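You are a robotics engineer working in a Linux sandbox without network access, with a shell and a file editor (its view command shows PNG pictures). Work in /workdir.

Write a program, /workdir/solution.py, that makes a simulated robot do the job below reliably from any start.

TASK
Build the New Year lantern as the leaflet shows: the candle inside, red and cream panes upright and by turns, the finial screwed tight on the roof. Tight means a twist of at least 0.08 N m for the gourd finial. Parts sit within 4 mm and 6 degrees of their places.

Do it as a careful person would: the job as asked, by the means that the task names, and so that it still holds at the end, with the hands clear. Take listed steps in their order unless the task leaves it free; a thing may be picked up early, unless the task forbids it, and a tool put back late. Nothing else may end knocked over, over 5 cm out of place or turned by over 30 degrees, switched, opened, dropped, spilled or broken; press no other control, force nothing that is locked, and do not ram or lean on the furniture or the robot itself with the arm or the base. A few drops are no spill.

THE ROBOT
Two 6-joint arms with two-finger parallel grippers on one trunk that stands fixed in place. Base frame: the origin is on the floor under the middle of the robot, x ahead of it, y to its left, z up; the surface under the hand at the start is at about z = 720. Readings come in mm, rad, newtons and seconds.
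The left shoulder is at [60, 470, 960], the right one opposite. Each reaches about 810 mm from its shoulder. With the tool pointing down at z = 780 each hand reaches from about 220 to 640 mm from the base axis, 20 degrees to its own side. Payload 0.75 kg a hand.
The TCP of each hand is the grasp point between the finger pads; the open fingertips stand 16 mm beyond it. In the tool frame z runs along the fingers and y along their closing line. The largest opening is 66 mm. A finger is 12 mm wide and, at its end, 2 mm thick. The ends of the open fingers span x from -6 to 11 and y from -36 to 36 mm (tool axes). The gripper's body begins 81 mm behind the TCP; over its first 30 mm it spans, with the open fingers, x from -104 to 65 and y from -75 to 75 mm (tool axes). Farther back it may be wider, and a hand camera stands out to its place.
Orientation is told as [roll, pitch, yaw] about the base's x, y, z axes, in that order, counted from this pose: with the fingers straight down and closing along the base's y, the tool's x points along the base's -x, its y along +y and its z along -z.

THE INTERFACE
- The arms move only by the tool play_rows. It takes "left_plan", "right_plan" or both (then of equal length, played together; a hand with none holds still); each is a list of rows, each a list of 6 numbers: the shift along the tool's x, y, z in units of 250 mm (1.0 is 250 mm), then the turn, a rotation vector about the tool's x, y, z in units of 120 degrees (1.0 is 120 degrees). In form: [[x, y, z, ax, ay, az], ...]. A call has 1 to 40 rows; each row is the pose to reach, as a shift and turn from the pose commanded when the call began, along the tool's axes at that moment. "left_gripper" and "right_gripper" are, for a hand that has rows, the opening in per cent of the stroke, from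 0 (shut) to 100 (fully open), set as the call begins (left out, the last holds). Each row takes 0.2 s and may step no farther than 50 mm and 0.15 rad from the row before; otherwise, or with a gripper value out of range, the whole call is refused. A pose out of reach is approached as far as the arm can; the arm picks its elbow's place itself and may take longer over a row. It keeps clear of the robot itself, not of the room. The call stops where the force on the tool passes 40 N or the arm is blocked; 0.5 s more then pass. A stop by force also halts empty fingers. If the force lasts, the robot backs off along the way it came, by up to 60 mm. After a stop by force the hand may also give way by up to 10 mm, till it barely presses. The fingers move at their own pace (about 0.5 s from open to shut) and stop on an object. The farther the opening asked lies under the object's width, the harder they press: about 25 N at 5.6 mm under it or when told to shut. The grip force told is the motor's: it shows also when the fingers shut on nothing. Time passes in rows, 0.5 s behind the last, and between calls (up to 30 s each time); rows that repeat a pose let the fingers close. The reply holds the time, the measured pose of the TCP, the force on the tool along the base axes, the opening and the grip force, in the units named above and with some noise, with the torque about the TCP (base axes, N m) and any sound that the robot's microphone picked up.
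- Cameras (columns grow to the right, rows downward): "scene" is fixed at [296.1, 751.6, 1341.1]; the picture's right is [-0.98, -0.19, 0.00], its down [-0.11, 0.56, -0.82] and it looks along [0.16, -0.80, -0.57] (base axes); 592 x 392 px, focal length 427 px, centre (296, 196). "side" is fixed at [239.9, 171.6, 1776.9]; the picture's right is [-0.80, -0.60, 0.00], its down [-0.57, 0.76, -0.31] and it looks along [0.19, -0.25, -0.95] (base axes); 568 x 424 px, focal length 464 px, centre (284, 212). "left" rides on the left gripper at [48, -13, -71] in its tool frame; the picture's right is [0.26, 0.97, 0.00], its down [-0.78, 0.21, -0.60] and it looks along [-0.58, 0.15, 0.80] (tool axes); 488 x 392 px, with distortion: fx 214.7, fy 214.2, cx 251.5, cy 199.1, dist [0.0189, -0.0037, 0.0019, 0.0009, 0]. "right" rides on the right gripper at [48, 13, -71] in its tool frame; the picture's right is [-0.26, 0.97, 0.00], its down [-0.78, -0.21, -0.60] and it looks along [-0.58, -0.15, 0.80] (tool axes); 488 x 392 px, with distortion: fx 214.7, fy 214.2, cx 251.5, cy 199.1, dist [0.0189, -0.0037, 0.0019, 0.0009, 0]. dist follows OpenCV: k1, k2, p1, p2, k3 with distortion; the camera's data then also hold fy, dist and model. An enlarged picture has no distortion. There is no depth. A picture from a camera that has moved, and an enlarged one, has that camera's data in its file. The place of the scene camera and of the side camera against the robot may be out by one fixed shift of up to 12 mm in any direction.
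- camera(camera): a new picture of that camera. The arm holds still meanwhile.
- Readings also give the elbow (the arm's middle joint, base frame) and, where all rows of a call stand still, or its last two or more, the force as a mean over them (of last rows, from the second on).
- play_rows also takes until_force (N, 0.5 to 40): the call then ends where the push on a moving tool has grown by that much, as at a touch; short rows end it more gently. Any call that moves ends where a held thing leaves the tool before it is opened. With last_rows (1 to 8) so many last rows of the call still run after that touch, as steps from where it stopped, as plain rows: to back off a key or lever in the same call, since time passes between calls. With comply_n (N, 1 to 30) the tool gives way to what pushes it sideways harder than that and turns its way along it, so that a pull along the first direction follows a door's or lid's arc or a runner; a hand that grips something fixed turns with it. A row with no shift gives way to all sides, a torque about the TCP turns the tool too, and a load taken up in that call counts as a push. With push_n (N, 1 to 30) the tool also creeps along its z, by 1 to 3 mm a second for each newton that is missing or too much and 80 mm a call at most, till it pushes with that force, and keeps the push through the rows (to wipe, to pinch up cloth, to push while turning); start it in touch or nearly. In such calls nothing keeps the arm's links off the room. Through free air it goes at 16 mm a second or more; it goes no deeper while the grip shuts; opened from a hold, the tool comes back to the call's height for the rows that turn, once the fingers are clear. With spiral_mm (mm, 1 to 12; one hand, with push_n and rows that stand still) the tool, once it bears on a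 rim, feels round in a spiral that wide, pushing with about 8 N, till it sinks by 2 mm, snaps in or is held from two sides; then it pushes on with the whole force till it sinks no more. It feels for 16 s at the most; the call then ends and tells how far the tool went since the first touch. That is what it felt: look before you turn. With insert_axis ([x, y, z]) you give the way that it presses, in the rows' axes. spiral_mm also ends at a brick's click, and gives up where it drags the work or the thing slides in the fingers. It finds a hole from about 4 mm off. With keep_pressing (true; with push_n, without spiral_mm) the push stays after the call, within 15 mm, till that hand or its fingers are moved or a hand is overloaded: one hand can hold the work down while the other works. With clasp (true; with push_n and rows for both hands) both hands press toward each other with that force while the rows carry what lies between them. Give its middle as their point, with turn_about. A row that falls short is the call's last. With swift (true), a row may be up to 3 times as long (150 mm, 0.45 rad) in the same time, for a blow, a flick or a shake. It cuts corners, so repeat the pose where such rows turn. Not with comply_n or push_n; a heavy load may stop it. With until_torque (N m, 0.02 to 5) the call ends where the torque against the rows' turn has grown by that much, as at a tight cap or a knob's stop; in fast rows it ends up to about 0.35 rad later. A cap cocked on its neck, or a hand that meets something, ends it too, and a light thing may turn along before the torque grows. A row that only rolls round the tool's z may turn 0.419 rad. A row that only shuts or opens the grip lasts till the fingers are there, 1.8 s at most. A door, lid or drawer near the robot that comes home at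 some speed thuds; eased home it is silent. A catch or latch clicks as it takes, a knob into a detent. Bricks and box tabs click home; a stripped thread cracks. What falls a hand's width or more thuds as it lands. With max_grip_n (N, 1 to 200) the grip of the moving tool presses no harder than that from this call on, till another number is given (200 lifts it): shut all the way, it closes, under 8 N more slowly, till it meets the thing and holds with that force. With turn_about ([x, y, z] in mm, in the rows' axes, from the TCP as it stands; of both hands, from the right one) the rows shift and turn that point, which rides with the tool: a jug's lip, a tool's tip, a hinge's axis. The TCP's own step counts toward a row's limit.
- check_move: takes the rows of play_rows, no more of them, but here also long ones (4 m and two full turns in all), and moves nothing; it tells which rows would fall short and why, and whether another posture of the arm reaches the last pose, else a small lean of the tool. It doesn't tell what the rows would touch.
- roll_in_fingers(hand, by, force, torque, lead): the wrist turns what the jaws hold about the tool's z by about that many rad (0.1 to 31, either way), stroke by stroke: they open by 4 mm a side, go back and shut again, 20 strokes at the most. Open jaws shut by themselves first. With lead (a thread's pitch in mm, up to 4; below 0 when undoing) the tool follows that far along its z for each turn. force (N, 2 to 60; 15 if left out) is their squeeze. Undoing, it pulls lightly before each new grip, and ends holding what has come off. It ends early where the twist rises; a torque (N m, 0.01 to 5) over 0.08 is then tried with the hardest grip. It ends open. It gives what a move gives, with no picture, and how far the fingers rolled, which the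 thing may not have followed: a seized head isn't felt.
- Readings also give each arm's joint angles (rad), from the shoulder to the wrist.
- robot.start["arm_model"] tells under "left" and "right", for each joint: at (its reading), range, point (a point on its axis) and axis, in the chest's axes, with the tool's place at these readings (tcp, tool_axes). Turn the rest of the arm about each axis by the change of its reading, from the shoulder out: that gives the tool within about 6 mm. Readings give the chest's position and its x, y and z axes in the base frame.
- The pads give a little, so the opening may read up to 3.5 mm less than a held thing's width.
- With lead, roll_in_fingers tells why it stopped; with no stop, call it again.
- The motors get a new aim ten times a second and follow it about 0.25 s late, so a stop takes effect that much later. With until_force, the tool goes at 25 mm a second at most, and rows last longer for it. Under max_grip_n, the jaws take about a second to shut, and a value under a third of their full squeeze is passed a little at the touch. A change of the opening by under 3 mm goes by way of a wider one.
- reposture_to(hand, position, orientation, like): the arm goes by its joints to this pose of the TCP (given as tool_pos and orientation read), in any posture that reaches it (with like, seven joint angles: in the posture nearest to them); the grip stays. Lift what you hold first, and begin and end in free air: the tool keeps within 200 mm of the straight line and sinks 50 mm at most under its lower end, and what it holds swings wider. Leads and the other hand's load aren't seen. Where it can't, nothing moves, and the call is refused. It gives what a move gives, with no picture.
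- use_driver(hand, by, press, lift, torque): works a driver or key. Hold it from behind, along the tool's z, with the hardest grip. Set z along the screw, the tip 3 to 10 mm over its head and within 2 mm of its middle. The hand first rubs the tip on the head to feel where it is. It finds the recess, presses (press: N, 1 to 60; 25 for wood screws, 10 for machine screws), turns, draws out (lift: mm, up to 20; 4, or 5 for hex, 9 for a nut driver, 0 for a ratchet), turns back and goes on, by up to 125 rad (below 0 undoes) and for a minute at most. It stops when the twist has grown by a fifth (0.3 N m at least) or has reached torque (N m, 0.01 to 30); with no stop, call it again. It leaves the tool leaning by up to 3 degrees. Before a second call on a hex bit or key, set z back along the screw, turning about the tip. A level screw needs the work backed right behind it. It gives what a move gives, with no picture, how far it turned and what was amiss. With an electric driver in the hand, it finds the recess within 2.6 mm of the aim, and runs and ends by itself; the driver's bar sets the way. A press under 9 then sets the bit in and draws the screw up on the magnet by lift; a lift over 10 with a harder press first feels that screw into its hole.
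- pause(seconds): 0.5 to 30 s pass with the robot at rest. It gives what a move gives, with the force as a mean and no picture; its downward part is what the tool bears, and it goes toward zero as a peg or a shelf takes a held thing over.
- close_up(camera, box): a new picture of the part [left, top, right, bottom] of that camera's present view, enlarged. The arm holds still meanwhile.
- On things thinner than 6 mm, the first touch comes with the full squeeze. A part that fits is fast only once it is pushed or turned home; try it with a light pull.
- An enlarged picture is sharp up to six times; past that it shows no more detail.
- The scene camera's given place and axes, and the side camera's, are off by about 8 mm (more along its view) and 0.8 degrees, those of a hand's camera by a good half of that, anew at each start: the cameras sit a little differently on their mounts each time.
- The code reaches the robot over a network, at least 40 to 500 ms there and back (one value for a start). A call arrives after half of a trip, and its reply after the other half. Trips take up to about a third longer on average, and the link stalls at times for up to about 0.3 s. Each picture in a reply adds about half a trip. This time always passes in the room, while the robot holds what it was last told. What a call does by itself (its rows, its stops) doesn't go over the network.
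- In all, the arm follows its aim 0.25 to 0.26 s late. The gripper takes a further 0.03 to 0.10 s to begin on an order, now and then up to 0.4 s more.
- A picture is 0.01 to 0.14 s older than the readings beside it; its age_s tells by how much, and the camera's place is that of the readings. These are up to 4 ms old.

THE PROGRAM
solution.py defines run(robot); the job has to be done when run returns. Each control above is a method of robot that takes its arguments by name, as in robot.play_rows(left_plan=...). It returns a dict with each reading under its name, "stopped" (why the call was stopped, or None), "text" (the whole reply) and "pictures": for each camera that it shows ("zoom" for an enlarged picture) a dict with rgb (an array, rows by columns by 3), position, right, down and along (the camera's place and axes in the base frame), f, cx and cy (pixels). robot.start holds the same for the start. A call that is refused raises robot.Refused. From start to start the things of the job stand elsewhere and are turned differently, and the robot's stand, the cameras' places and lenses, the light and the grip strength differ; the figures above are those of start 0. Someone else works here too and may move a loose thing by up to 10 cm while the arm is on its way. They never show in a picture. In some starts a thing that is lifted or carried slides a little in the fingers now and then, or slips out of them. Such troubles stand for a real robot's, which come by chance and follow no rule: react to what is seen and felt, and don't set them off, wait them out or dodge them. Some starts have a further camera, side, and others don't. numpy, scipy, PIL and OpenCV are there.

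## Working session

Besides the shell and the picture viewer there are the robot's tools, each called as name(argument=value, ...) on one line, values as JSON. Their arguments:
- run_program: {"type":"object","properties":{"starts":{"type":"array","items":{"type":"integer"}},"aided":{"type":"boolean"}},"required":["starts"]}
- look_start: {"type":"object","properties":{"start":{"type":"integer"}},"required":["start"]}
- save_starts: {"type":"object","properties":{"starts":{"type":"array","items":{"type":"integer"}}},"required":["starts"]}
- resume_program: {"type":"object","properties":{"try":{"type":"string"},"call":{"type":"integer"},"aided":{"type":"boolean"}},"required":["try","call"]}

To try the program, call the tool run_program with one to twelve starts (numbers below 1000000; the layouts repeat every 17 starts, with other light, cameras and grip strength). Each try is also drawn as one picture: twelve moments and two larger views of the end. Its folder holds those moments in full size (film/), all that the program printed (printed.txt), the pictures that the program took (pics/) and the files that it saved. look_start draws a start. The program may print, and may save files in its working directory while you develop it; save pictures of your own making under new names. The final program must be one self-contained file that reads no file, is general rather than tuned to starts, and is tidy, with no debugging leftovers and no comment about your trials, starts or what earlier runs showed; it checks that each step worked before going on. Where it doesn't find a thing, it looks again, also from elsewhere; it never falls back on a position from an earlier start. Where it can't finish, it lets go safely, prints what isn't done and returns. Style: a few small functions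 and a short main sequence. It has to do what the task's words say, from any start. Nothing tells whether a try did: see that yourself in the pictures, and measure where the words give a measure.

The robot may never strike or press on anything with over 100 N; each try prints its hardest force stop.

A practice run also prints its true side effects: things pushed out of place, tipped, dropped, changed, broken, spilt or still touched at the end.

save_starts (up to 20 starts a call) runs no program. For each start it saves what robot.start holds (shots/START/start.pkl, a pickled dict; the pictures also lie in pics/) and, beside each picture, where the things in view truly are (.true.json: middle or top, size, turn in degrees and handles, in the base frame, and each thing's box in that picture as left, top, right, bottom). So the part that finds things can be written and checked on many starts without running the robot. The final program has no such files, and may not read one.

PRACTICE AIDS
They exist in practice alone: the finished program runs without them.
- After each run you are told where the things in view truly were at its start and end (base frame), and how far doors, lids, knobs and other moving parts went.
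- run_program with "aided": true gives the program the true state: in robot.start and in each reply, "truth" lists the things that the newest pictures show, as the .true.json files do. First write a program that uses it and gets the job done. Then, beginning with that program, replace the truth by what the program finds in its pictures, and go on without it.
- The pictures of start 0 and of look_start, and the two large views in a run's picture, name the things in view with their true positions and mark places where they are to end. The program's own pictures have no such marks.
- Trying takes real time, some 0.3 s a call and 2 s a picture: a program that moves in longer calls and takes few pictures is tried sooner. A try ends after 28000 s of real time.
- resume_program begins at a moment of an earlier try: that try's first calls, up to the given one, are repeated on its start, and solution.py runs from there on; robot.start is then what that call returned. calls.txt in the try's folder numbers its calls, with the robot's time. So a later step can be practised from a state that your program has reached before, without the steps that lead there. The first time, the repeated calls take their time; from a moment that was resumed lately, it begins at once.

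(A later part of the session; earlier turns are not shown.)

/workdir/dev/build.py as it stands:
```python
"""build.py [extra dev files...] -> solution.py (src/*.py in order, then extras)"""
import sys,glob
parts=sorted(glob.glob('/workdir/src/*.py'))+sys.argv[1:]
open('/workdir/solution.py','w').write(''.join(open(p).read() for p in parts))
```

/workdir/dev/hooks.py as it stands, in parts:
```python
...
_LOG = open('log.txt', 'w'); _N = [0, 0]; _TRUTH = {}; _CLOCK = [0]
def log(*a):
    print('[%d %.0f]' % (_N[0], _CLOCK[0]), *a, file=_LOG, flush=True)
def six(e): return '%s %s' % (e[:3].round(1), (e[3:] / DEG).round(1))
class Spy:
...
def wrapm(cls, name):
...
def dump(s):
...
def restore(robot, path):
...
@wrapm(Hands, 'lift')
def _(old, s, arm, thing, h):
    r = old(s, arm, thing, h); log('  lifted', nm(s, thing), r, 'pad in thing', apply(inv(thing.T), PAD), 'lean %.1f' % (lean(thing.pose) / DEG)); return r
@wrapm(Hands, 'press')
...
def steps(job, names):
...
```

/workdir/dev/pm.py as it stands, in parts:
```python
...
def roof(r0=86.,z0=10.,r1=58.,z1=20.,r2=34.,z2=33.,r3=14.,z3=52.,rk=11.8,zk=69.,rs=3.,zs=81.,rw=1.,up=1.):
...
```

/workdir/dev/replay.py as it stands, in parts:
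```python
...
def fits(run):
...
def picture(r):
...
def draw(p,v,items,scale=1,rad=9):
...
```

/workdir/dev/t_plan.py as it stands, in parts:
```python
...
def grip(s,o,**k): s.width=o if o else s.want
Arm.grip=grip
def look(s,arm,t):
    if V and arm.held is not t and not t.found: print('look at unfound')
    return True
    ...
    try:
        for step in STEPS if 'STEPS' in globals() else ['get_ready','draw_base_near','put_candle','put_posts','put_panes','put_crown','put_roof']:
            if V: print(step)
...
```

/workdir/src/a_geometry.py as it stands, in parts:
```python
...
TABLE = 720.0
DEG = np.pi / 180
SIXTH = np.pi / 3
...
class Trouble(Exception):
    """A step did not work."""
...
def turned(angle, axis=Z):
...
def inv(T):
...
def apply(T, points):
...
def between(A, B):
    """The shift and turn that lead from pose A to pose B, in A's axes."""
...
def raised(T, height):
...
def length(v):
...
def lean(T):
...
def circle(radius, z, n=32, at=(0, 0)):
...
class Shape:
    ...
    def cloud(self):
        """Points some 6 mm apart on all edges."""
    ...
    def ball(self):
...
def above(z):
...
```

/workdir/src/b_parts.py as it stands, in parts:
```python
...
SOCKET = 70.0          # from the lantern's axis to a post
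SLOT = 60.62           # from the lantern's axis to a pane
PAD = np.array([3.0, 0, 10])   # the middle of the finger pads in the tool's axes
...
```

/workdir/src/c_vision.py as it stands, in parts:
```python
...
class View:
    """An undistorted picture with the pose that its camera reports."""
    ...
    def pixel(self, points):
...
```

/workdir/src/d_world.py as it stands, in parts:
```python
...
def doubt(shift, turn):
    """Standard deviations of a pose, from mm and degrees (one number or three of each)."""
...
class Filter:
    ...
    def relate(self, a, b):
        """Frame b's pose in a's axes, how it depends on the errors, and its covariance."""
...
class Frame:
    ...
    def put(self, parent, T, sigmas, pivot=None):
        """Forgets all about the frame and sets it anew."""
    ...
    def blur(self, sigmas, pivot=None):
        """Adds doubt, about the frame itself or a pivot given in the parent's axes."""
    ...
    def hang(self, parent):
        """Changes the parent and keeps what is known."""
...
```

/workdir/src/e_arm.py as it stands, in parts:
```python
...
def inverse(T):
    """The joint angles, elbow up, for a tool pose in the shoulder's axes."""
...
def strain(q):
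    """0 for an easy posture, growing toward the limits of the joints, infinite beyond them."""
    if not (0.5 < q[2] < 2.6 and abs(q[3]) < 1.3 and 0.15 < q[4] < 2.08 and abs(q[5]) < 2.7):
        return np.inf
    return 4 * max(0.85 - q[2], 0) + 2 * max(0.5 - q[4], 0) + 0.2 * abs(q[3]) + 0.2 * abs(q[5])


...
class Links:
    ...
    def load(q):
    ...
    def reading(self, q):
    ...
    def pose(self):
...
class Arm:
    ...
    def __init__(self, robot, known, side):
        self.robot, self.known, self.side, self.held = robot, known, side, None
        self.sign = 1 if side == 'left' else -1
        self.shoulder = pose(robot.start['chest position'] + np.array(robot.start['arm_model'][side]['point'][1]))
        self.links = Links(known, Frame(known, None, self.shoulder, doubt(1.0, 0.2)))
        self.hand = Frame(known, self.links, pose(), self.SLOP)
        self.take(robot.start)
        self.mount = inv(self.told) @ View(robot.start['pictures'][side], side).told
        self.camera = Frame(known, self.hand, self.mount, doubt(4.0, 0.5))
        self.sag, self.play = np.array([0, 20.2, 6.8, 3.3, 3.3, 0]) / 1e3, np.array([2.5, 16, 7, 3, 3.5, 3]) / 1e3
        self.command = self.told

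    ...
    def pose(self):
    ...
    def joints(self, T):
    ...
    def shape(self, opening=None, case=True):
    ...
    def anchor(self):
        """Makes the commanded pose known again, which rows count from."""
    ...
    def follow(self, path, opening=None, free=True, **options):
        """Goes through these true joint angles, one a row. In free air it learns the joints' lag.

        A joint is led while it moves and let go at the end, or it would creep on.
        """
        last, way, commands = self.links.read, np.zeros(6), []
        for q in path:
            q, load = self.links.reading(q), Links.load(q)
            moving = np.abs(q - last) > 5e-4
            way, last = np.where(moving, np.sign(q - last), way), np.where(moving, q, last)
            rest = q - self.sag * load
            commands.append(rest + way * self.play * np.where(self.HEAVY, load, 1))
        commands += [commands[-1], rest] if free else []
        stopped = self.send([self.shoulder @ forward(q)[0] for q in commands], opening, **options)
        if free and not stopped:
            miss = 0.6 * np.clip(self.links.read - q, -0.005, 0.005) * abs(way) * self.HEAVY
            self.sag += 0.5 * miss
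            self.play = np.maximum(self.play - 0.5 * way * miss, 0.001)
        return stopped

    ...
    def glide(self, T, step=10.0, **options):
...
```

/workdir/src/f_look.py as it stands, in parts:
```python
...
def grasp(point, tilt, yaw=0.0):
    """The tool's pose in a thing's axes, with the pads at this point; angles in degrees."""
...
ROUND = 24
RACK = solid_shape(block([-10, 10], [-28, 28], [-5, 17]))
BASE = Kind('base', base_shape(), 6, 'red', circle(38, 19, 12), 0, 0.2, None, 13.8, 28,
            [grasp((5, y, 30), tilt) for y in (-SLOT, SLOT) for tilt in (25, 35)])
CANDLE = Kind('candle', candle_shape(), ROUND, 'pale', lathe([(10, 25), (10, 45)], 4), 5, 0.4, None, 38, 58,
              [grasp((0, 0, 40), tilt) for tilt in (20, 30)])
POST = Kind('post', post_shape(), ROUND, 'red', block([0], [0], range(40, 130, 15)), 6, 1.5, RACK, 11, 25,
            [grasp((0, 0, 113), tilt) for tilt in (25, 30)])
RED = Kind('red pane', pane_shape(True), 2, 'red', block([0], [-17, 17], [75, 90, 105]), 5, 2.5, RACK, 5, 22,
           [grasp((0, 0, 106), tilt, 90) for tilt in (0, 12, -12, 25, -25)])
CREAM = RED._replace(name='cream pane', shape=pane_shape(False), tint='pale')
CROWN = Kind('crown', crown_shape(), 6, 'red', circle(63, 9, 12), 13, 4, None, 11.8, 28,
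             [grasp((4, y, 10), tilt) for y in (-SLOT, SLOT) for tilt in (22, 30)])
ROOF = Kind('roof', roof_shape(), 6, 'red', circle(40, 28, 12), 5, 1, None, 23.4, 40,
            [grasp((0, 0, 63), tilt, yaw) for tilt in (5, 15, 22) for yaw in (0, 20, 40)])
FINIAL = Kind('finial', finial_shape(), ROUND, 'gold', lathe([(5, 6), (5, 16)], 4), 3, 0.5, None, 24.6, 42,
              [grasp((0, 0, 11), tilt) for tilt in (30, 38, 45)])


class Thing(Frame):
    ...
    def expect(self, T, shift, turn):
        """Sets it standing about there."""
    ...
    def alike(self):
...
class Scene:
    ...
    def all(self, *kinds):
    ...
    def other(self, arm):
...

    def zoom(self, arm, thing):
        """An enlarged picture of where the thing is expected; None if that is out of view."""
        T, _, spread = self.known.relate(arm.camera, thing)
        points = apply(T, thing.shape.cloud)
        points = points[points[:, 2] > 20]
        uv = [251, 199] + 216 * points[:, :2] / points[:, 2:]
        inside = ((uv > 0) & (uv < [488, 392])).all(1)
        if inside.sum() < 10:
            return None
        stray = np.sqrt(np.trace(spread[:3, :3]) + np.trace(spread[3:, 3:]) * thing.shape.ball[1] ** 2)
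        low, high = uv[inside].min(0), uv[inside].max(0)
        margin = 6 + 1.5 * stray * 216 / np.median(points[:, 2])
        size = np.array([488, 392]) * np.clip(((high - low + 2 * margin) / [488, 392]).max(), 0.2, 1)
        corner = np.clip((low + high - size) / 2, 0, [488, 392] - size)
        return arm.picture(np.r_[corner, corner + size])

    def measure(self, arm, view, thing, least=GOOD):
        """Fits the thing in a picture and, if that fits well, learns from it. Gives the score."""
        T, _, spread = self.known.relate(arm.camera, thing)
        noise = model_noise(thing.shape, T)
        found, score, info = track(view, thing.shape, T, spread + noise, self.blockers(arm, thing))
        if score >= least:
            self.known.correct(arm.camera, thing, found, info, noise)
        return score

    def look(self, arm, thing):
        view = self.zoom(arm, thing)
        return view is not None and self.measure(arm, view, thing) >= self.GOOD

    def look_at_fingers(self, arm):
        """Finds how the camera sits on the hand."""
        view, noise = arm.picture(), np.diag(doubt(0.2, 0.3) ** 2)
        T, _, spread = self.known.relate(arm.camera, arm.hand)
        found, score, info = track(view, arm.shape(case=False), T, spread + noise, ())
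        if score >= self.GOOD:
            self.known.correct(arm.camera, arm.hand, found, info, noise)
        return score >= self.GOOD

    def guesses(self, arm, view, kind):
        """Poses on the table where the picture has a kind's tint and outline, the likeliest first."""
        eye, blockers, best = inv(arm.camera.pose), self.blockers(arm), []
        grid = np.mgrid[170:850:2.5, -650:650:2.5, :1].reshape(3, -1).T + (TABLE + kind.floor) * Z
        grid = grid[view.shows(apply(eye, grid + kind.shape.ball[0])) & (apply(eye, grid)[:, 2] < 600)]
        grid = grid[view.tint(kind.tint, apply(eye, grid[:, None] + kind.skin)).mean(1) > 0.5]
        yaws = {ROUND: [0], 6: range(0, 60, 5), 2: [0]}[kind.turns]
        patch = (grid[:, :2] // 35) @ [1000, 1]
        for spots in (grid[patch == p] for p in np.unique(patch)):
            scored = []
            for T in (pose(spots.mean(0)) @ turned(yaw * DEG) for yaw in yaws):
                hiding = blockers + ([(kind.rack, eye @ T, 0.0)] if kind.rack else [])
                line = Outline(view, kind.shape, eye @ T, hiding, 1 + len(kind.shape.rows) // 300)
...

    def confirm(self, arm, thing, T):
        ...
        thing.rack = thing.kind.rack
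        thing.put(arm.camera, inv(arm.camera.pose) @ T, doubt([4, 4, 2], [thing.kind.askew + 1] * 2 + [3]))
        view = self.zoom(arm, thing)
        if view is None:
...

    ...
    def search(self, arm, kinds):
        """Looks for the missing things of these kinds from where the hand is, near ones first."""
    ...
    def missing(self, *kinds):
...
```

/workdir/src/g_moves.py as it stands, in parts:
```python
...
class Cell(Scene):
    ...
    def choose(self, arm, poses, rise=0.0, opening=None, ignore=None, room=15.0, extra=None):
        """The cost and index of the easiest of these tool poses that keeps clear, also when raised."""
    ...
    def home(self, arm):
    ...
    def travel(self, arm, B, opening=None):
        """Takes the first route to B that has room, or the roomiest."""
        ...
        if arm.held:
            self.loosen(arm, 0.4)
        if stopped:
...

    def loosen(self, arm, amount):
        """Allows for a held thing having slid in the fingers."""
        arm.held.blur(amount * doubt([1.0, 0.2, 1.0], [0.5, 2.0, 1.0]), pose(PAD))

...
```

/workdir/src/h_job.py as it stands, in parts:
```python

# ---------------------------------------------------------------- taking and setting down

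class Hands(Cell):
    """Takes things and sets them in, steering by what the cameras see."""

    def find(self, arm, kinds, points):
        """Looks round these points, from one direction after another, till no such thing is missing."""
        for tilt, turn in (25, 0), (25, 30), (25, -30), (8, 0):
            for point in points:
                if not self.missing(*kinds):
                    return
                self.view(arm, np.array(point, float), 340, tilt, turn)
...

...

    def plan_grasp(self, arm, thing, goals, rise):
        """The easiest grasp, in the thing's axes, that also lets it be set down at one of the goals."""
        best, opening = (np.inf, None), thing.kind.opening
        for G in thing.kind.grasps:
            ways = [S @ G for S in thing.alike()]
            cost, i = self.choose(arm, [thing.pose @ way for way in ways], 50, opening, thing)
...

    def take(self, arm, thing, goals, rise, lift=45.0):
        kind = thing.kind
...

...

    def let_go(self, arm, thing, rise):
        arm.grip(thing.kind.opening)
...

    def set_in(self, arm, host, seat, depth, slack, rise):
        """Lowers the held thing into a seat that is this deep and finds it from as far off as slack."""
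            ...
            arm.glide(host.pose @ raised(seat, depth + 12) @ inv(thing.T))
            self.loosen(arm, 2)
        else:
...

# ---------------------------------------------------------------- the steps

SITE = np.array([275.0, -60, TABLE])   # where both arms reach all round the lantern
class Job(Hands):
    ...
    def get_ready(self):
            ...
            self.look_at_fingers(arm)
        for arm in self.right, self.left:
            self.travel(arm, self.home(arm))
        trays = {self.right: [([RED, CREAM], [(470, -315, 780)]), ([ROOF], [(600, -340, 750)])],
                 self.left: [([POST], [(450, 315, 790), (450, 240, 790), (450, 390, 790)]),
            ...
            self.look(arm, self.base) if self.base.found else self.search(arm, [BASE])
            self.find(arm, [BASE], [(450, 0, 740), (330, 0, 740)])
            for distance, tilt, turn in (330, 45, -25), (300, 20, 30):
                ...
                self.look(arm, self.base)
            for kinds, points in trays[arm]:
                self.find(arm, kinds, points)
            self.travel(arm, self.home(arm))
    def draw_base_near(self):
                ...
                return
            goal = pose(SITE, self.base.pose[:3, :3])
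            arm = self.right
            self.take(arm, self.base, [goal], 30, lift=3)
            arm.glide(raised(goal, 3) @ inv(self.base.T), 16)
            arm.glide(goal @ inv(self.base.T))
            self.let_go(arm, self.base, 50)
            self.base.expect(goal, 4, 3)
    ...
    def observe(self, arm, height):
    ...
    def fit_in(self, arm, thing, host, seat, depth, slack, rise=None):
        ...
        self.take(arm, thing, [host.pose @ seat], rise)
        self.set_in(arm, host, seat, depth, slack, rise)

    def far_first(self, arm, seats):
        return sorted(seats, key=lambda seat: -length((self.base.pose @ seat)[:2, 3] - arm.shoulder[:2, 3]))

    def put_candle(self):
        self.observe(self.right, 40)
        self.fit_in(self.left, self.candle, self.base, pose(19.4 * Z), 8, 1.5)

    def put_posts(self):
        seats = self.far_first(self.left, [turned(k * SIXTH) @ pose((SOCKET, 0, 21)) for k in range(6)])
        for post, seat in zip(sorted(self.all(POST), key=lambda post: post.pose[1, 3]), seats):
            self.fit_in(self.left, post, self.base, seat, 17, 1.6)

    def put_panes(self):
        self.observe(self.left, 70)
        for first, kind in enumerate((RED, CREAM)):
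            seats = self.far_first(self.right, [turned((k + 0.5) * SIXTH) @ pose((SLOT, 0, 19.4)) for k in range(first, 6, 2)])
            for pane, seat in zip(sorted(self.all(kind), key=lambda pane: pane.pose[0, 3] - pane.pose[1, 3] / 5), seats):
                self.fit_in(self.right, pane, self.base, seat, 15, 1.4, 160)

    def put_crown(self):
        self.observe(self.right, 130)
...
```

View /workdir/tmp/ov.png

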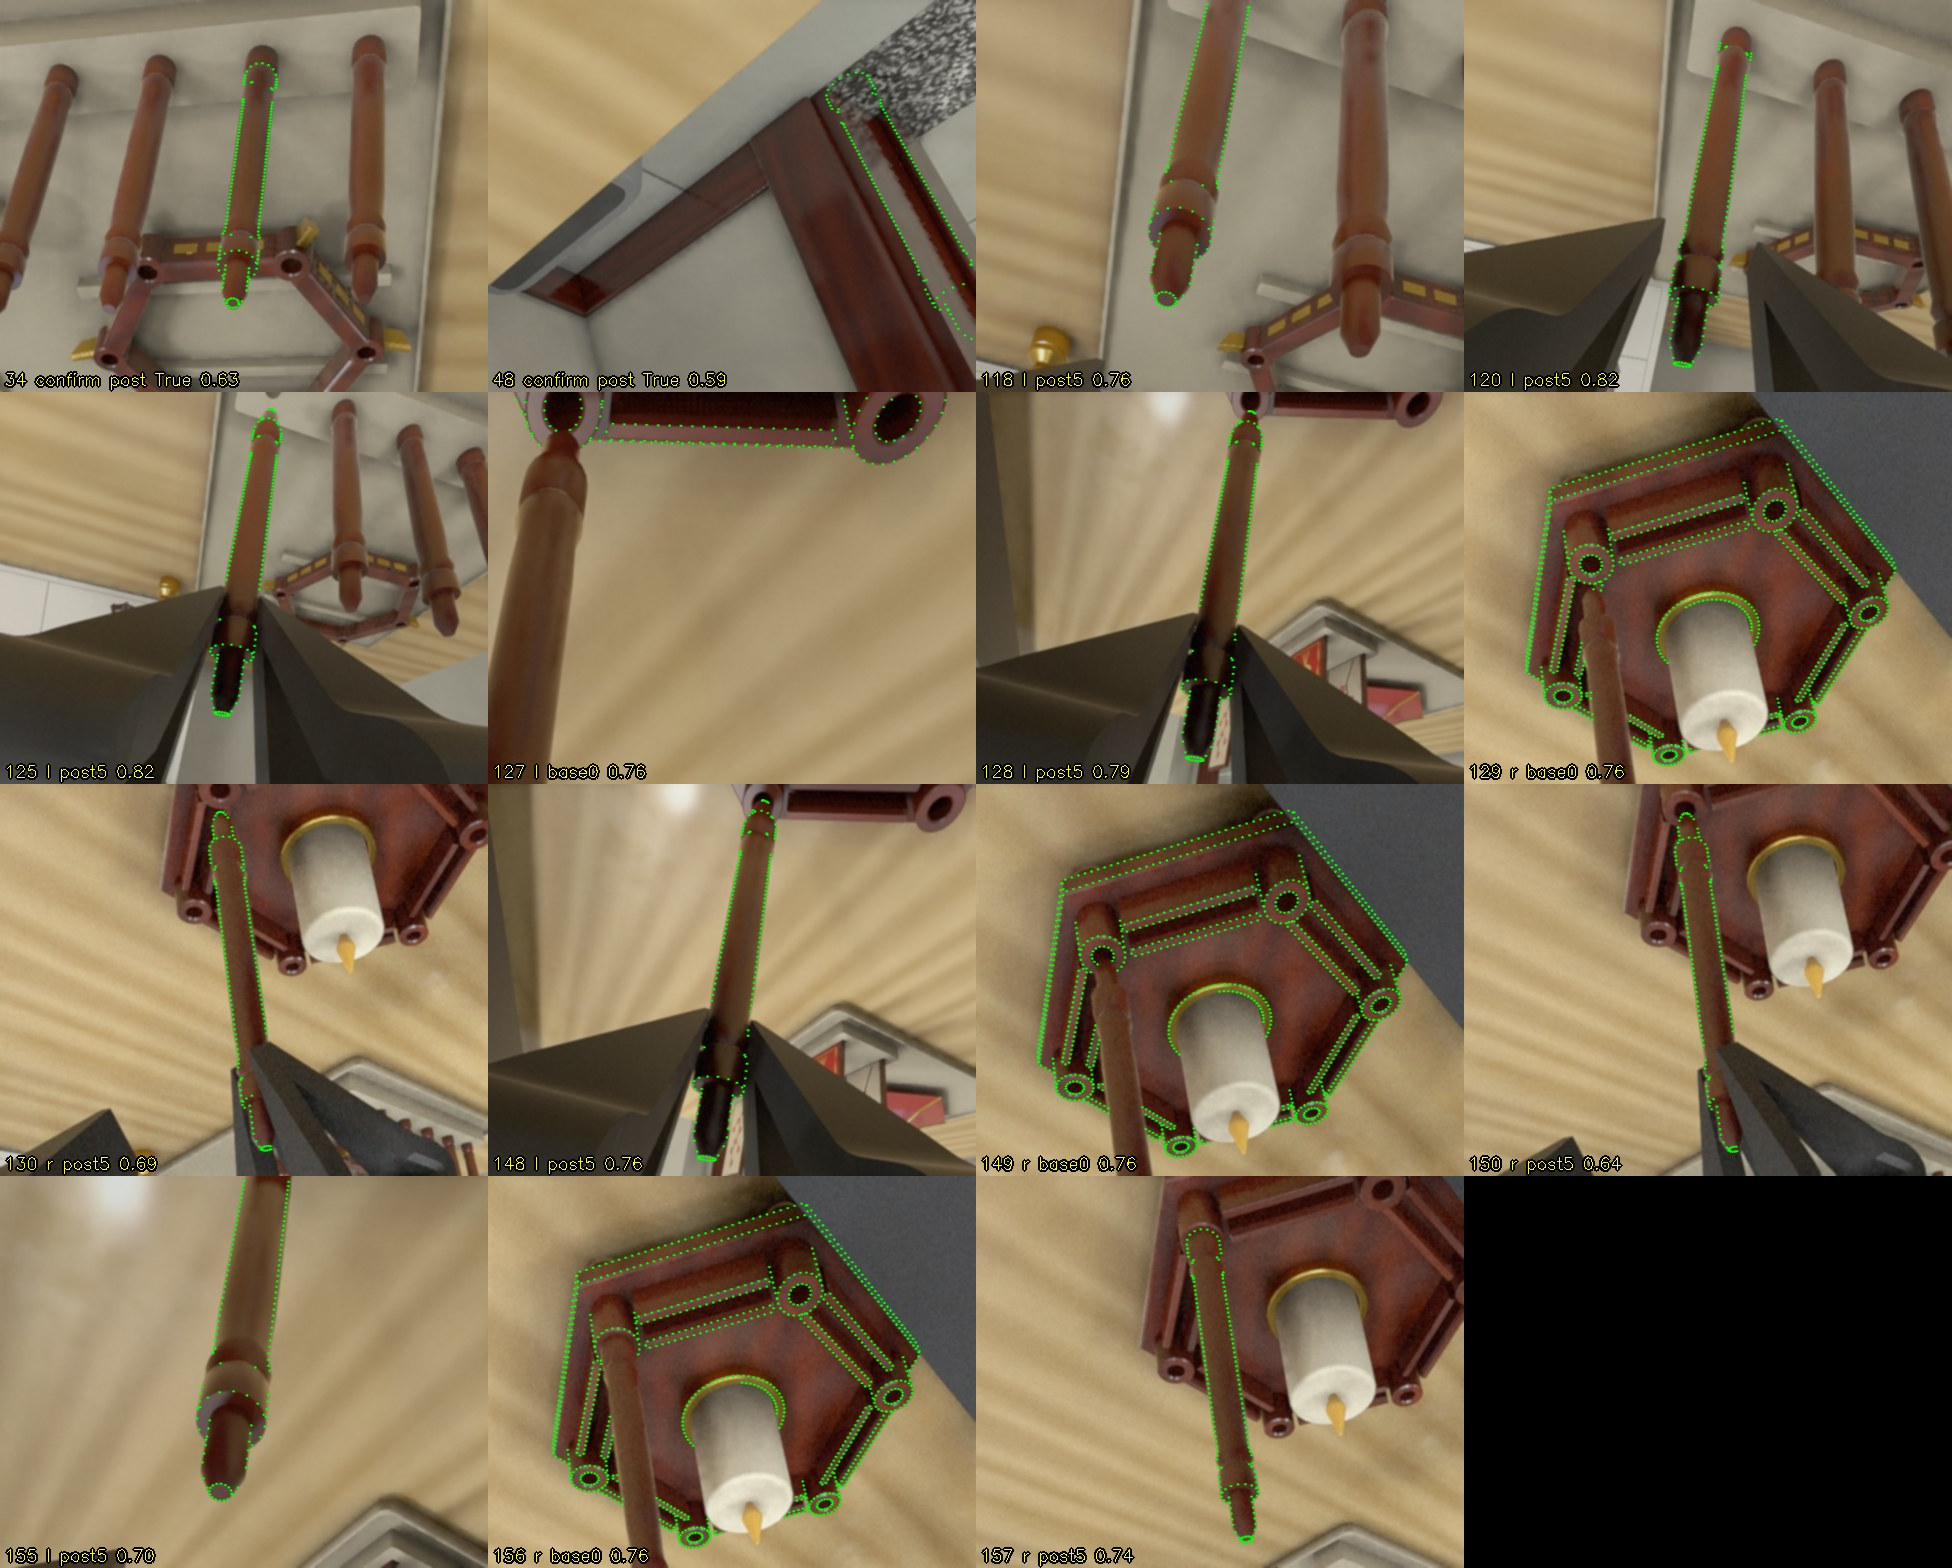

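```bash
cd /workdir; cat > /tmp/t.py <<'E'
exec(open('/workdir/dev/replay.py').read())
ims=[]
for r in fits('011_start0'):
    if r['n'] in (34,120,125,130):
        p=picture(r); v=View(p,None); T=r['out'][0]
        im=draw(p,v,[(POST.shape,T,r['bl']),],2,14)
        for z in 0,17,27,33,111,127,144:
            q=(v.pixel(apply(T,[0,0,z]))+.5)*2; cv2.circle(im,tuple(int(x) for x in q),2,(255,0,0),-1); cv2.putText(im,str(z),(int(q[0]+45),int(q[1])),0,.4,(255,0,0))
        c=int(v.pixel(apply(T,[0,0,60]))[0]*2); ims.append(im[:,max(c-150,0):c+150]); print(r['n'],inv(T)[:3,3],[(getattr(b[0],'solids',0).__len__(),b[2]) for b in r['bl']][-2:],lean(v.told@T)/DEG,(v.told@T)[:3,3])
cv2.imwrite('/workdir/tmp/ov.png',np.hstack(ims))
E
python3 /tmp/t.py; grep -nE "FIT |TRUE lantern post|confirm|pressed|lifted|grip l 0|plan|text|STOP" runs/011_start5/log.txt | cut -c1-170 | sed -n 1,40p
```

```text
34 [-175.92   36.82  347.27] [(6, 0.3), (1, 0.0)] 6.650848761374719 [455.33 303.58 741.96]
120 [-74.45  -7.51 159.82] [(6, 0.3), (1, 0.0)] 4.014721699437995 [435.83 149.98 732.41]
125 [-72.08  -9.13 159.23] [(18, 0.3), (6, 0.3)] 4.01795502783841 [436.25 150.58 776.3 ]
130 [ 112.67 -181.25  232.59] [(18, 0.3), (6, 0.3)] 4.8551871684556005 [ 284.96 -143.21  765.96]
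8:[9 18]   confirm base [332.5   0.  720. ] True 0.84 [328.18  16.56 720.01]
16:[16 37]   confirm cream pane [ 440.  -392.5  725. ] True 0.90 [ 445.88 -392.8   725.91]
17:[17 37]   confirm red pane [ 442.5 -310.   725. ] True 0.85 [ 444.48 -311.    725.5 ]
18:[18 37]   confirm cream pane [ 495. -310.  725.] True 0.87 [ 498.25 -310.13  725.06]
19:[19 37]   confirm cream pane [ 492.5 -230.   725. ] True 0.78 [ 497.62 -228.29  725.14]
20:[20 37]   confirm red pane [ 442.5 -227.5  725. ] True 0.82 [ 443.26 -229.2   725.53]
21:[21 37]   confirm red pane [ 495.  -392.5  725. ] True 0.93 [ 497.03 -391.71  725.18]
24:[24 45]   confirm roof [ 622.5 -347.5  725. ] True 0.82 [ 623.68 -348.18  725.29]
34:[34 74]   confirm post [447.5 420.  726. ] True 0.82 [444.94 419.29 727.59]
35:[35 74]   confirm post [455.  337.5 726. ] True 0.70 [444.26 340.08 727.77]
36:[36 74]   confirm post [505.  382.5 726. ] False 0.32 
39:[39 79]   confirm post [455.  297.5 726. ] True 0.78 [444.96 299.54 726.94]
40:[40 79]   confirm post [440.  377.5 726. ] True 0.72 [443.68 378.69 727.79]
41:[41 79]   confirm post [417.5 405.  726. ] False 0.24 
46:[46 89]   confirm post [455. 260. 726.] True 0.72 [444.22 259.54 725.9 ]
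47:[47 89]   confirm post [417.5 365.  726. ] False 0.31 
48:[48 89]   confirm post [417.5 330.  726. ] False 0.29 
49:[49 89]   confirm post [487.5 207.5 726. ] False 0.26 
50:[50 89]   confirm post [337.5 592.5 726. ] True 0.69 [336.54 589.34 727.35]
54:[53 97]   confirm candle [515. 225. 725.] True 0.59 [516.61 224.47 722.32]
55:[54 97]   confirm crown [597.5 350.  733. ] True 0.73 [600.3  350.64 730.61]
59:[55 104]   plan r base0 cost 0.72 tilt 25 q [ 0.89  1.06  1.11  0.4   0.64 -0.86]
79:[74 132]   lifted base0 True pad in thing [ 55.67 -24.89  30.82] lean 0.1
86:[81 151] FIT candle1
87:[81 151]   plan l candle1 cost 0.77 tilt 20 q [-0.37  1.11  0.92 -0.34  1.27  2.11]
95:[88 167]   grip l 0 width 36.2 force 33.5 moved [-0.5 -2.6 -0.3] [ 0.3 -0.3  0. ]
97:[90 170]   lifted candle1 True pad in thing [ 0.18  0.48 39.48] lean 1.5
114:[107 191]   pressed True [-0.2 -0.6  1.8] [-0.1  0.   0. ] force [3.2, -4.7, 12.3]
126:[113 196] FIT post6
127:[113 196]   plan l post6 cost 0.55 tilt 30 q [-0.74  0.64  1.58  0.63  0.99 -1.9 ]
135:[120 215]   grip l 0 width 11.0 force 33.0 moved [-0.3 -0.1  0.3] [ 0.   0.  -0.7]
137:[122 218]   lifted post6 True pad in thing [ -0.57  -0.37 113.31] lean 0.4
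149:[134 236]   pressed True [3.  0.9 0.5] [ 0.  -0.4 -0. ] force [1.4, -6.4, 8.6]
156:[140 241]       TRUE lantern post [268.0, -133.0, 813.0] yaw 159.0 tilt 0 [741.0, 885.0]
159:[140 241] FIT post4
160:[140 241]   plan l post4 cost 0.52 tilt 30 q [-0.66  0.57  1.7   0.67  0.92 -1.88]
168:[147 258]   grip l 0 width 11.0 force 32.9 moved [-0.7 -0.2 -0.1] [ 0.   0.  -0.1]
170:[149 261]   lifted post4 True pad in thing [ -0.64  -0.34 112.64] lean 0.9
187:[166 282]   pressed True [ 0.4 -0.5  0.4] [-0.1 -0.1 -0.2] force [1.1, -1.2, 7.6]
194:[172 287]       TRUE lantern post [332.0, -104.0, 813.0] yaw 160.0 tilt 0 [741.0, 885.0]
```

View /workdir/tmp/ov.png

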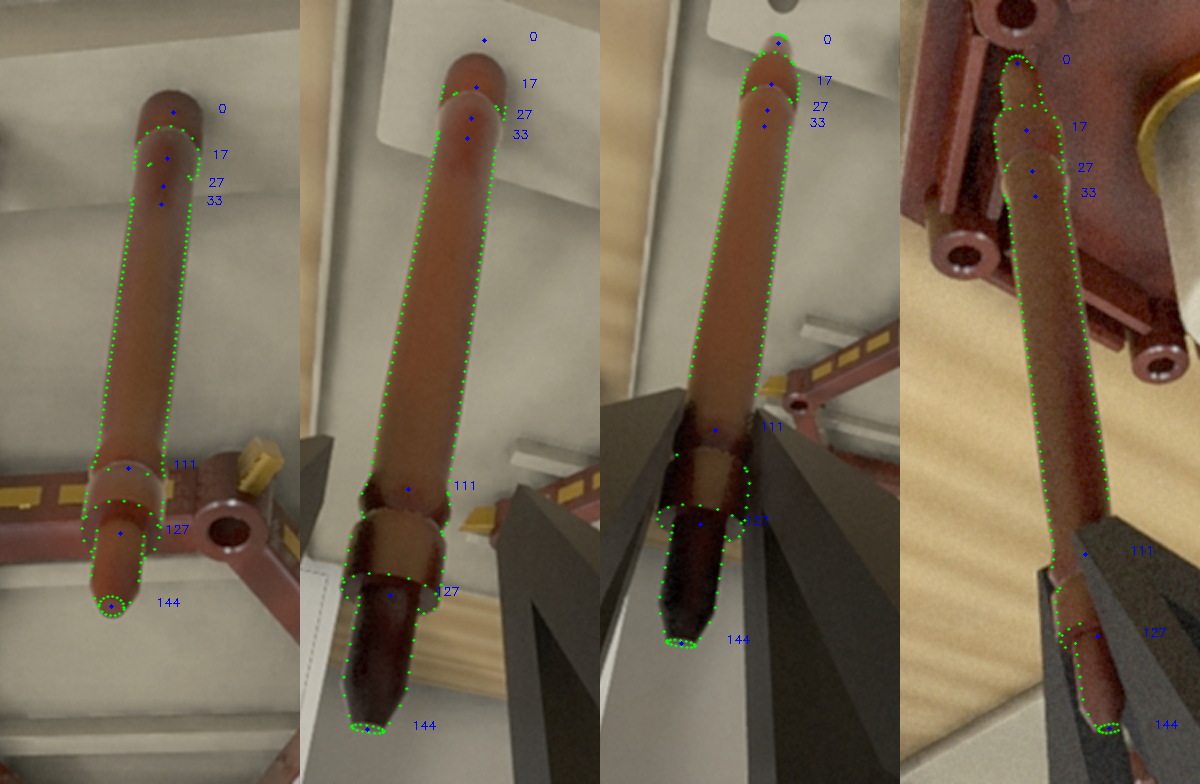

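```bash
cd /workdir; python3 - <<'E'
p='src/f_look.py'; s=open(p).read()
s=s.replace("[-28, 28], [-5, 17]","[-28, 28], [-5, 15.5]").replace("6, 1.5, RACK, 11, 25","6, 0.6, RACK, 11, 25").replace("[thing.kind.askew + 1] * 2","[thing.kind.askew + 0.4] * 2")
s=s.replace("np.mgrid[170:850:2.5, -650:650:2.5, :1]","np.mgrid[190:850:2.5, -560:560:2.5, :1]")
s=s.replace("""              [grasp((0, 0, 11), tilt) for tilt in (30, 38, 45)])
""","""              [grasp((0, 0, 11), tilt) for tilt in (30, 38, 45)])
FROM_ABOVE = [grasp((-PAD[0], 0, 10), 0)]   # the finial on the axis about which the wrist rolls
""")
a=s.index("    def zoom("); b=s.index("    def measure(")
s=s[:a]+'''    def zoom(self, arm, *things):
        """An enlarged picture of where the things are expected; None if that is out of view."""
        corners, full = [], np.array([488, 392])
        for thing in things:
            T, _, spread = self.known.relate(arm.camera, thing)
            points = apply(T, thing.shape.cloud)
            uv = [251, 199] + 216 * points[:, :2] / np.maximum(points[:, 2:], 1)
            uv = uv[((uv > 0) & (uv < full)).all(1)]
            stray = np.sqrt(np.trace(spread[:3, :3]) + np.trace(spread[3:, 3:]) * thing.shape.ball[1] ** 2)
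            margin = 6 + 216 * stray / np.linalg.norm(points, axis=1).mean()
            corners += [uv.min(0) - margin, uv.max(0) + margin] if len(uv) > 10 else []
        if not corners:
            return None
        low, high = np.clip([np.min(corners, 0), np.max(corners, 0)], 0, full)
        size = full * max(((high - low) / full).max(), 0.2)
        corner = np.clip((low + high - size) / 2, 0, full - size)
        return arm.picture(np.r_[corner, corner + size])

'''+s[b:]
a=s.index("    def look("); b=s.index("    def look_at_fingers(")
s=s[:a]+'''    def look(self, arm, thing, *beside, wide=False):
        """Tells whether the thing was seen. Learns also from those beside it; wide makes room for them."""
        view = self.zoom(arm, thing, *beside[:wide * len(beside)])
        return view is not None and [self.measure(arm, view, t) for t in (*beside, thing)][-1] >= self.GOOD

'''+s[b:]
open(p,'w').write(s)

p='src/e_arm.py'; s=open(p).read()
s=s.replace("commands += [commands[-1], rest] if free else []","commands += [commands[-1], rest]")
open(p,'w').write(s)

p='src/g_moves.py'; s=open(p).read()
s=s.replace("self.loosen(arm, 0.4)","self.loosen(arm, 2)").replace("doubt([1.0, 0.2, 1.0], [0.5, 2.0, 1.0])","doubt([1.0, 0.12, 1.0], [0.25, 1.5, 0.4])")
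open(p,'w').write(s)

p='src/h_job.py'; s=open(p).read()
a=s.index("    def find(");b=s.index("    def plan_grasp(")
s=s[:a]+'''    def find(self, arm, kinds, points=()):
        """Looks round, from one direction after another, till no thing of these kinds is missing."""
        for tilt, turn in (25, 0), (25, 30), (25, -30), (8, 0):
            for point in [*points, *LOOKOUTS[kinds[0].name]]:
                if not self.missing(*kinds):
                    return
                self.view(arm, np.array(point, float), 340, tilt, turn)
                self.search(arm, kinds)
        if self.missing(*kinds):
            raise Trouble('the %s was not found' % self.missing(*kinds)[0].kind.name)

    def find_again(self, arm, thing):
        """Looks for a thing that is not where it was expected."""
        thing.found = False
        self.find(arm, [thing.kind], [(*thing.pose[:2, 3], TABLE + 30)])

    def steer(self, arm, host, target, watch, tolerance):
        """Brings the hand, or what it holds, to a pose in the host's axes, till a look confirms it."""
        moving = arm.held or arm.hand
        for attempt in range(12):
            if arm.glide(host.pose @ target @ inv(moving.pose) @ arm.pose):
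                arm.anchor()
                return False
            near = tolerance * (1 + attempt / 12)
            if (np.abs(between(host.pose @ target, moving.pose)) < near * (1 if attempt else 3)).all():
                if not watch():
                    return False
                if (np.abs(between(host.pose @ target, moving.pose)) < 1.2 * near).all():
                    return True
        return False

'''+s[b:]
s=s.replace('''# ---------------------------------------------------------------- taking and setting down
''','''# ---------------------------------------------------------------- taking and setting down

LOOKOUTS = {'base': [(450, 0, 740), (330, 0, 740)],
            'candle': [(590, 300, 730), (540, 200, 730), (620, 400, 730)],
            'post': [(450, 290, 790), (450, 210, 790), (450, 390, 790)],
            'red pane': [(470, -315, 780), (470, -240, 780), (470, -400, 780)],
            'roof': [(600, -340, 750), (620, -220, 750)],
            'finial': [(660, 220, 730), (660, 100, 730), (680, 340, 730)]}
LOOKOUTS.update({'crown': LOOKOUTS['candle'], 'cream pane': LOOKOUTS['red pane']})

''')
s=s.replace("def plan_grasp(self, arm, thing, goals, rise):","def plan_grasp(self, arm, thing, goals, rise, grasps):").replace("""        for G in thing.kind.grasps:
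            ways""","""        for G in grasps:
            ways""")
a=s.index("    def take(");b=s.index("    def let_go(")
s=s[:a]+'''    def take(self, arm, thing, goals, rise, lift=45.0, grasps=None):
        kind = thing.kind
        for _ in range(5):
            G = self.plan_grasp(arm, thing, goals, rise, grasps or kind.grasps)[1]
            self.travel(arm, thing.pose @ raised(G, clear_of(thing, G)), kind.opening)
            thing.blur(doubt([1, 1, 0.2], [kind.askew / 2] * 2 + [1.0 * (kind.turns < ROUND)]))
            if not self.look(arm, thing):
                self.find_again(arm, thing)
                continue
            if self.steer(arm, thing, G, lambda: self.look(arm, thing), doubt([1.5, 1.0, 1.5], 1.5)):
                arm.grip(0)
                if abs(arm.width + 1 - kind.width) < 3 and self.lift(arm, thing, G, lift):
                    return
            self.let_go(arm, thing)
        raise Trouble('the %s could not be taken' % kind.name)

    def lift(self, arm, thing, G, height):
        """Lifts the thing between the shut fingers and sees how it lies in them."""
        thing.put(arm.hand, inv(G), doubt(0.15, 0.2))
        arm.held, thing.rack = thing, None
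        self.loosen(arm, 1.5)
        arm.glide(raised(arm.pose, height))
        return self.look(arm, thing)

'''+s[b:]
a=s.index("    def let_go(");b=s.index("    def set_in(")
s=s[:a]+'''    def let_go(self, arm, thing):
        arm.grip(thing.kind.opening)
        if arm.held:
            arm.held = None
            thing.hang(None)
        arm.glide(raised(arm.pose, clear_of(thing, inv(thing.pose) @ arm.pose)))

    def set_down(self, arm, goals):
        """Stands the held thing on the table, at the easiest of these places."""
        thing = arm.held
        goals = [goal @ S for goal in goals for S in thing.alike()]
        _, i = self.choose(arm, [goal @ inv(thing.T) for goal in goals], 40, thing.kind.opening)
        if i is None:
            raise Trouble('there is no place for the %s' % thing.kind.name)
        self.travel(arm, raised(goals[i], 40) @ inv(thing.T))
        self.look(arm, thing)
        arm.glide(raised(goals[i], 6) @ inv(thing.T))
        arm.glide(raised(goals[i], -1.5) @ inv(thing.T), 4, free=False)
        self.let_go(arm, thing)
        thing.expect(goals[i], 3, 0)

    def watch(self, arm, host):
        """Looks at the held thing and its host with both cameras."""
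        return any([self.look(arm, arm.held, host), self.look(self.other(arm), arm.held, host, wide=True)])

'''+s[b:]
a=s.index("    def set_in(");b=s.index("# ---------------------------------------------------------------- the steps")
s=s[:a]+'''    def bring(self, arm, host, seat, depth, rise):
        """Carries the held thing to just over its seat; gives the seat, turned as suits the arm."""
        thing = arm.held
        seats = [seat @ S for S in thing.alike()]
        _, i = self.choose(arm, [host.pose @ S @ inv(thing.T) for S in seats], rise, thing.kind.opening)
        if i is None:
            raise Trouble('the place for the %s is out of reach' % thing.kind.name)
        self.travel(arm, host.pose @ raised(seats[i], rise) @ inv(thing.T))
        if not self.watch(arm, host):
            raise Trouble('the %s is not in the hand' % thing.kind.name)
        if rise > depth + 15:
            self.steer(arm, host, raised(seats[i], rise - 5), lambda: True, doubt([1.5, 1.5, 4], 1.5))
            arm.glide(host.pose @ raised(seats[i], depth + 12) @ inv(thing.T))
        return seats[i]

    def set_in(self, arm, host, seat, depth, slack):
        """Lowers the held thing into a seat that is this deep and finds it from as far off as slack."""
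        for _ in range(4):
            self.steer(arm, host, raised(seat, depth + 4), lambda: self.watch(arm, host), doubt([slack / 2] * 2 + [2.5], 1.0))
            if self.press(arm, host, seat, depth):
                return
            arm.glide(host.pose @ raised(seat, depth + 12) @ inv(arm.held.T))
            self.loosen(arm, 2)
            self.watch(arm, host)
        raise Trouble('the %s does not go in' % arm.held.kind.name)

    def press(self, arm, host, seat, depth):
        """Goes down in stages for as long as the held thing follows; tells whether it got home."""
        for height in [depth - 7] * (depth > 10) + [-1.5]:
            if arm.glide(host.pose @ raised(seat, height) @ inv(arm.held.T), 4, free=False):
                arm.anchor()
            if between(host.pose @ seat, arm.held.pose)[2] > max(height, 0) + 3.5:
                return False
        return True

    def leave(self, arm, thing, host, seat):
        """Lets go of a thing in its seat and looks at it there."""
        arm.held = None
        thing.put(host, seat, doubt([0.7, 0.7, 1.0], [1.5, 1.5, 0.7]))
        self.let_go(arm, thing)
        self.base.blur(doubt([0.3, 0.3, 0], [0, 0, 0.2]))
        return self.look(self.other(arm), thing, host, wide=True)


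def clear_of(thing, G):
    """How far to rise from grasp G till the fingertips are well over the thing."""
    return thing.shape.cloud[:, 2].max() + 25 - apply(G, PAD)[2]


'''+s[b:]
a=s.index("        trays = {");b=s.index("        for arm in self.right, self.left:\n            self.travel(arm, arm.radial")
s=s[:a]+"        trays = {self.right: [[RED, CREAM], [ROOF]], self.left: [[POST], [CANDLE, CROWN]]}\n"+s[b:]
s=s.replace("self.find(arm, [BASE], [(450, 0, 740), (330, 0, 740)])","self.find(arm, [BASE])").replace("""for kinds, points in trays[arm]:
                self.find(arm, kinds, points)""","""for kinds in trays[arm]:
                self.find(arm, kinds)""").replace("self.let_go(arm, self.base, 50)","self.let_go(arm, self.base)")
s=s.replace("""        self.set_in(arm, host, seat, depth, slack, rise)""","""        seat = self.bring(arm, host, seat, depth, rise)
        self.set_in(arm, host, seat, depth, slack)
        self.leave(arm, thing, host, seat)""")
s=s.replace("pose(19.4 * Z), 8, 1.5","pose(20.2 * Z), 7, 1.6")
s+='''
    def fetch_finial(self):
        """Brings the finial to where the right hand can take it from straight above."""
        self.travel(self.right, self.home(self.right))
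        self.find(self.left, [FINIAL])
        spots = [pose((x, y, TABLE)) for x, y in ((440, -60), (455, -85), (425, -110))]
        self.take(self.left, self.finial, spots, 40)
        self.set_down(self.left, spots)

    def start_finial(self):
        self.observe(self.left, 200)
        seat = pose(77 * Z)
        self.take(self.right, self.finial, [self.roof.pose @ seat], 20, grasps=FROM_ABOVE)
        seat = self.bring(self.right, self.roof, seat, 4, 19)
        self.steer(self.right, self.roof, raised(seat, 7), lambda: self.watch(self.right, self.roof), doubt([0.5, 0.5, 2], 0.7))
'''
open(p,'w').write(s)

p='dev/hooks.py'; s=open(p).read()
s=s.replace("""def _(old, s, arm, thing, h):
    r = old(s, arm, thing, h)""","""def _(old, s, arm, thing, G, h):
    r = old(s, arm, thing, G, h)""")
s=s.replace("print('[%d %.0f]' % (_N[0], _CLOCK[0])","print('[%d %.0f %.0f]' % (_N[0], _CLOCK[0], _real())")
s=s.replace("def log(*a):","def _real():\n    os.utime('log.txt'); return os.path.getmtime('log.txt') - _T0\n_T0 = os.path.getmtime('log.txt')\ndef log(*a):")
s+='''@wrapm(Arm, 'follow')
def _(old, a, path, *ar, **k):
    d = dict(side=a.side, n=_N[0], q0=a.links.read.copy(), path=np.array([a.links.reading(q) for q in path]), sag=a.sag.copy(), play=a.play.copy(), free=k.get('free', True), held=a.held and a.held.kind.name, c0=inverse(inv(a.shoulder) @ a.command))
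    r = old(a, path, *ar, **k); d.update(q1=a.links.read.copy(), stopped=r)
    with open('moves.pkl', 'ab') as f: pickle.dump(d, f)
    if len(path) < 12: log('     move', a.side[0], len(path), 'by', ((d['path'][-1] - d['q0']) * 1e3).round(), 'miss', ((d['q1'] - d['path'][-1]) * 1e3).round(1))
    return r
@wrapm(Scene, 'search')
def _(old, s, arm, kinds):
    dump(s); return old(s, arm, kinds)
'''
open(p,'w').write(s)
p='dev/t_plan.py'; s=open(p).read()
s=s.replace("def look(s,arm,t):","def look(s,arm,t,*a,**k):").replace("'put_roof']","'put_roof','fetch_finial','start_finial']")
open(p,'w').write(s)
E
python3 dev/t_plan.py -v 5 2>&1 | cut -c1-150 | sed -n '/fetch_finial/,$p'; python3 dev/t_plan.py $(seq 0 16) 2>&1 | cut -c1-150
```

```text
fetch_finial
      travel right [ 300. -380. 1030.] rows 23 q [ 0.36 -0.43  2.09 -0.    1.04  0.  ] cpu 0.0
      travel left [537. 265. 957.] rows 23 q [-0.41  0.51  1.37  0.01  0.83 -0.02] cpu 0.0
5 TROUBLE fetch_finial the finial is out of reach
0 ok rows 3023 cpu 5
   LIMIT right 7 [ 1.1   0.71  1.93  1.45 -0.32 -0.96]
   LIMIT right 2 [ 1.12  0.71  1.96  1.4  -0.33 -0.89]
   LIMIT right 3 [ 1.12  0.69  1.96  1.47 -0.33 -0.96]
1 ok rows 3002 cpu 5
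   LIMIT right 8 [ 1.09  0.71  1.94  1.44 -0.32 -0.95]
   LIMIT right 2 [ 1.12  0.71  1.96  1.4  -0.33 -0.88]
   LIMIT right 3 [ 1.12  0.69  1.96  1.47 -0.33 -0.96]
2 ok rows 2992 cpu 5
3 ok rows 3019 cpu 5
   LIMIT right 7 [ 1.1   0.71  1.94  1.45 -0.32 -0.96]
   LIMIT right 2 [ 1.11  0.71  1.96  1.4  -0.33 -0.89]
   LIMIT right 3 [ 1.11  0.69  1.96  1.47 -0.33 -0.96]
4 ok rows 3007 cpu 5
5 TROUBLE fetch_finial the finial is out of reach
6 ok rows 3025 cpu 5
7 ok rows 3036 cpu 5
   LIMIT right 7 [ 1.1   0.71  1.94  1.45 -0.32 -0.96]
   LIMIT right 2 [ 1.12  0.71  1.96  1.4  -0.33 -0.89]
   LIMIT right 3 [ 1.12  0.69  1.96  1.47 -0.33 -0.96]
8 ok rows 3001 cpu 5
9 ok rows 3051 cpu 5
   LIMIT right 7 [ 1.1   0.71  1.94  1.45 -0.32 -0.96]
   LIMIT right 2 [ 1.12  0.71  1.96  1.4  -0.33 -0.89]
   LIMIT right 3 [ 1.12  0.69  1.96  1.47 -0.33 -0.96]
10 ok rows 3000 cpu 5
11 ok rows 3014 cpu 5
12 ok rows 3017 cpu 5
   LIMIT right 8 [ 1.09  0.71  1.94  1.44 -0.32 -0.95]
   LIMIT right 2 [ 1.12  0.71  1.96  1.4  -0.33 -0.88]
   LIMIT right 3 [ 1.12  0.69  1.97  1.46 -0.33 -0.96]
13 TROUBLE fetch_finial the finial is out of reach
14 ok rows 3030 cpu 4
15 ok rows 3023 cpu 4
16 ok rows 3011 cpu 4
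```

```bash
cd /workdir; python3 - <<'E'
p='src/e_arm.py'; s=open(p).read()
s=s.replace("if not (0.5 < q[2] < 2.6","if not (0.25 < q[2] < 2.6").replace("4 * max(0.85 - q[2], 0) +","4 * max(0.85 - q[2], 0) + 10 * max(0.5 - q[2], 0) +")
open(p,'w').write(s)
p='src/f_look.py'; s=open(p).read()
s=s.replace("for tilt in (30, 38, 45)]","for tilt in (30, 38, 44, 49)]")
open(p,'w').write(s)
p='src/h_job.py'; s=open(p).read()
a=s.index("            goal = pose(SITE");b=s.index("            arm.glide(raised(goal, 3)")
s=s[:a]+'''            arm, goals = self.right, [pose(SITE, self.base.pose[:3, :3]) @ turned(a * DEG) for a in range(-30, 31, 10)]
            self.take(arm, self.base, goals[3:4], 30, lift=3)
            goal = min(goals, key=lambda goal: strain(arm.joints(goal @ inv(self.base.T))))
'''+s[b:]
open(p,'w').write(s)
import cv2,json,numpy as np
out={}
for n in range(17):
    j=json.load(open(f'shots/{n}/pics/000_scene.json')); im=cv2.imread(f'shots/{n}/pics/000_scene.png').astype(float)
    b,g,r=np.log(im+14).transpose(2,0,1); gold=(g-b-.5*(r-g)>.6).astype(np.uint8)
    k,lab,st,c=cv2.connectedComponentsWithStats(cv2.dilate(gold,np.ones((3,3))))
    res=[]
    for i in range(1,k):
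        d=np.array(j['along'])+np.array(j['right'])*(c[i,0]-j['cx'])/j['f']+np.array(j['down'])*(c[i,1]-j['cy'])/j['f']; p=np.array(j['position']); p=p+d*(735-p[2])/d[2]
        if st[i,4]>40 and 500<p[0]<850 and -50<p[1]<500: res.append((int(st[i,4]),int(p[0]),int(p[1])))
    print(n,sorted(res)[::-1][:2])
E
```

```text
0 [(205, 679, 111), (82, 588, 363)]
1 [(175, 666, 194), (46, 534, 68)]
2 [(47, 726, 268)]
3 [(98, 728, 321), (70, 503, 93)]
4 [(177, 663, 269), (157, 521, 48)]
5 [(154, 770, 277)]
6 [(75, 667, 92)]
7 [(95, 679, 223)]
8 [(85, 668, 275)]
9 [(119, 743, 272)]
10 [(155, 679, 193)]
11 [(252, 740, 250), (83, 670, 325)]
12 [(100, 666, 164)]
13 [(171, 694, 61), (157, 561, -34)]
14 [(157, 691, 181), (69, 670, 426)]
15 [(189, 690, 159), (77, 743, 396)]
16 [(199, 671, 246), (70, 675, 420)]
```

```bash
cd /workdir; python3 - <<'E'
p='src/h_job.py'; s=open(p).read()
a=s.index("    def far_first(");b=s.index("    def put_candle")
s=s[:a]+'''    def fill(self, arm, kind, seats, *fit):
        """Fits the parts of a kind into the base: the seats far from the arm first, and the parts near the base."""
        for seat in sorted(seats, key=lambda seat: -length((self.base.pose @ seat)[:2, 3] - arm.shoulder[:2, 3])):
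            if not any(t.parent is self.base and length((t.T - seat)[:2, 3]) < 10 for t in self.all(kind)):
                part = min((t for t in self.all(kind) if t.parent is None), key=lambda t: 3 * t.pose[0, 3] + abs(t.pose[1, 3]))
                self.fit_in(arm, part, self.base, seat, *fit)

'''+s[b:]
a=s.index("    def put_posts(");b=s.index("    def put_crown")
s=s[:a]+'''    def put_posts(self):
        self.fill(self.left, POST, [turned(k * SIXTH) @ pose((SOCKET, 0, 21)) for k in range(6)], 17, 1.8)

    def put_panes(self):
        self.observe(self.left, 70)
        slots = [turned((k + 0.5) * SIXTH) @ pose((SLOT, 0, 19.4)) for k in range(6)]
        self.fill(self.right, RED, slots[::2], 15, 1.6, 160)
        self.fill(self.right, CREAM, slots[1::2], 15, 1.6, 160)

'''+s[b:]
s=s.replace("3 * t.pose[0, 3] + abs","2 * t.pose[0, 3] + abs")
open(p,'w').write(s)
E
python3 dev/t_plan.py 1 5 13 2>&1 | cut -c1-150
cat > dev/x_res.py <<'E'

def run(robot):
    job = restore(Spy(robot), '/workdir/runs/011_start0/state_341.pkl')
    job.things[7].found = False
    job.find(job.left, [POST])
    steps(job, ['put_posts', 'put_panes', 'put_crown', 'put_roof', 'fetch_finial', 'start_finial'])
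E
python3 dev/build.py dev/hooks.py dev/x_res.py
```

```text
   LIMIT right 3 [ 0.82  1.07  0.27 -0.    1.81  0.56]
1 ok rows 2993 cpu 4
   LIMIT right 3 [ 0.82  1.06  0.27 -0.    1.81  0.56]
5 ok rows 3023 cpu 4
   LIMIT right 2 [ 0.83  1.05  0.29 -0.    1.8   0.55]
13 ok rows 3083 cpu 5
```

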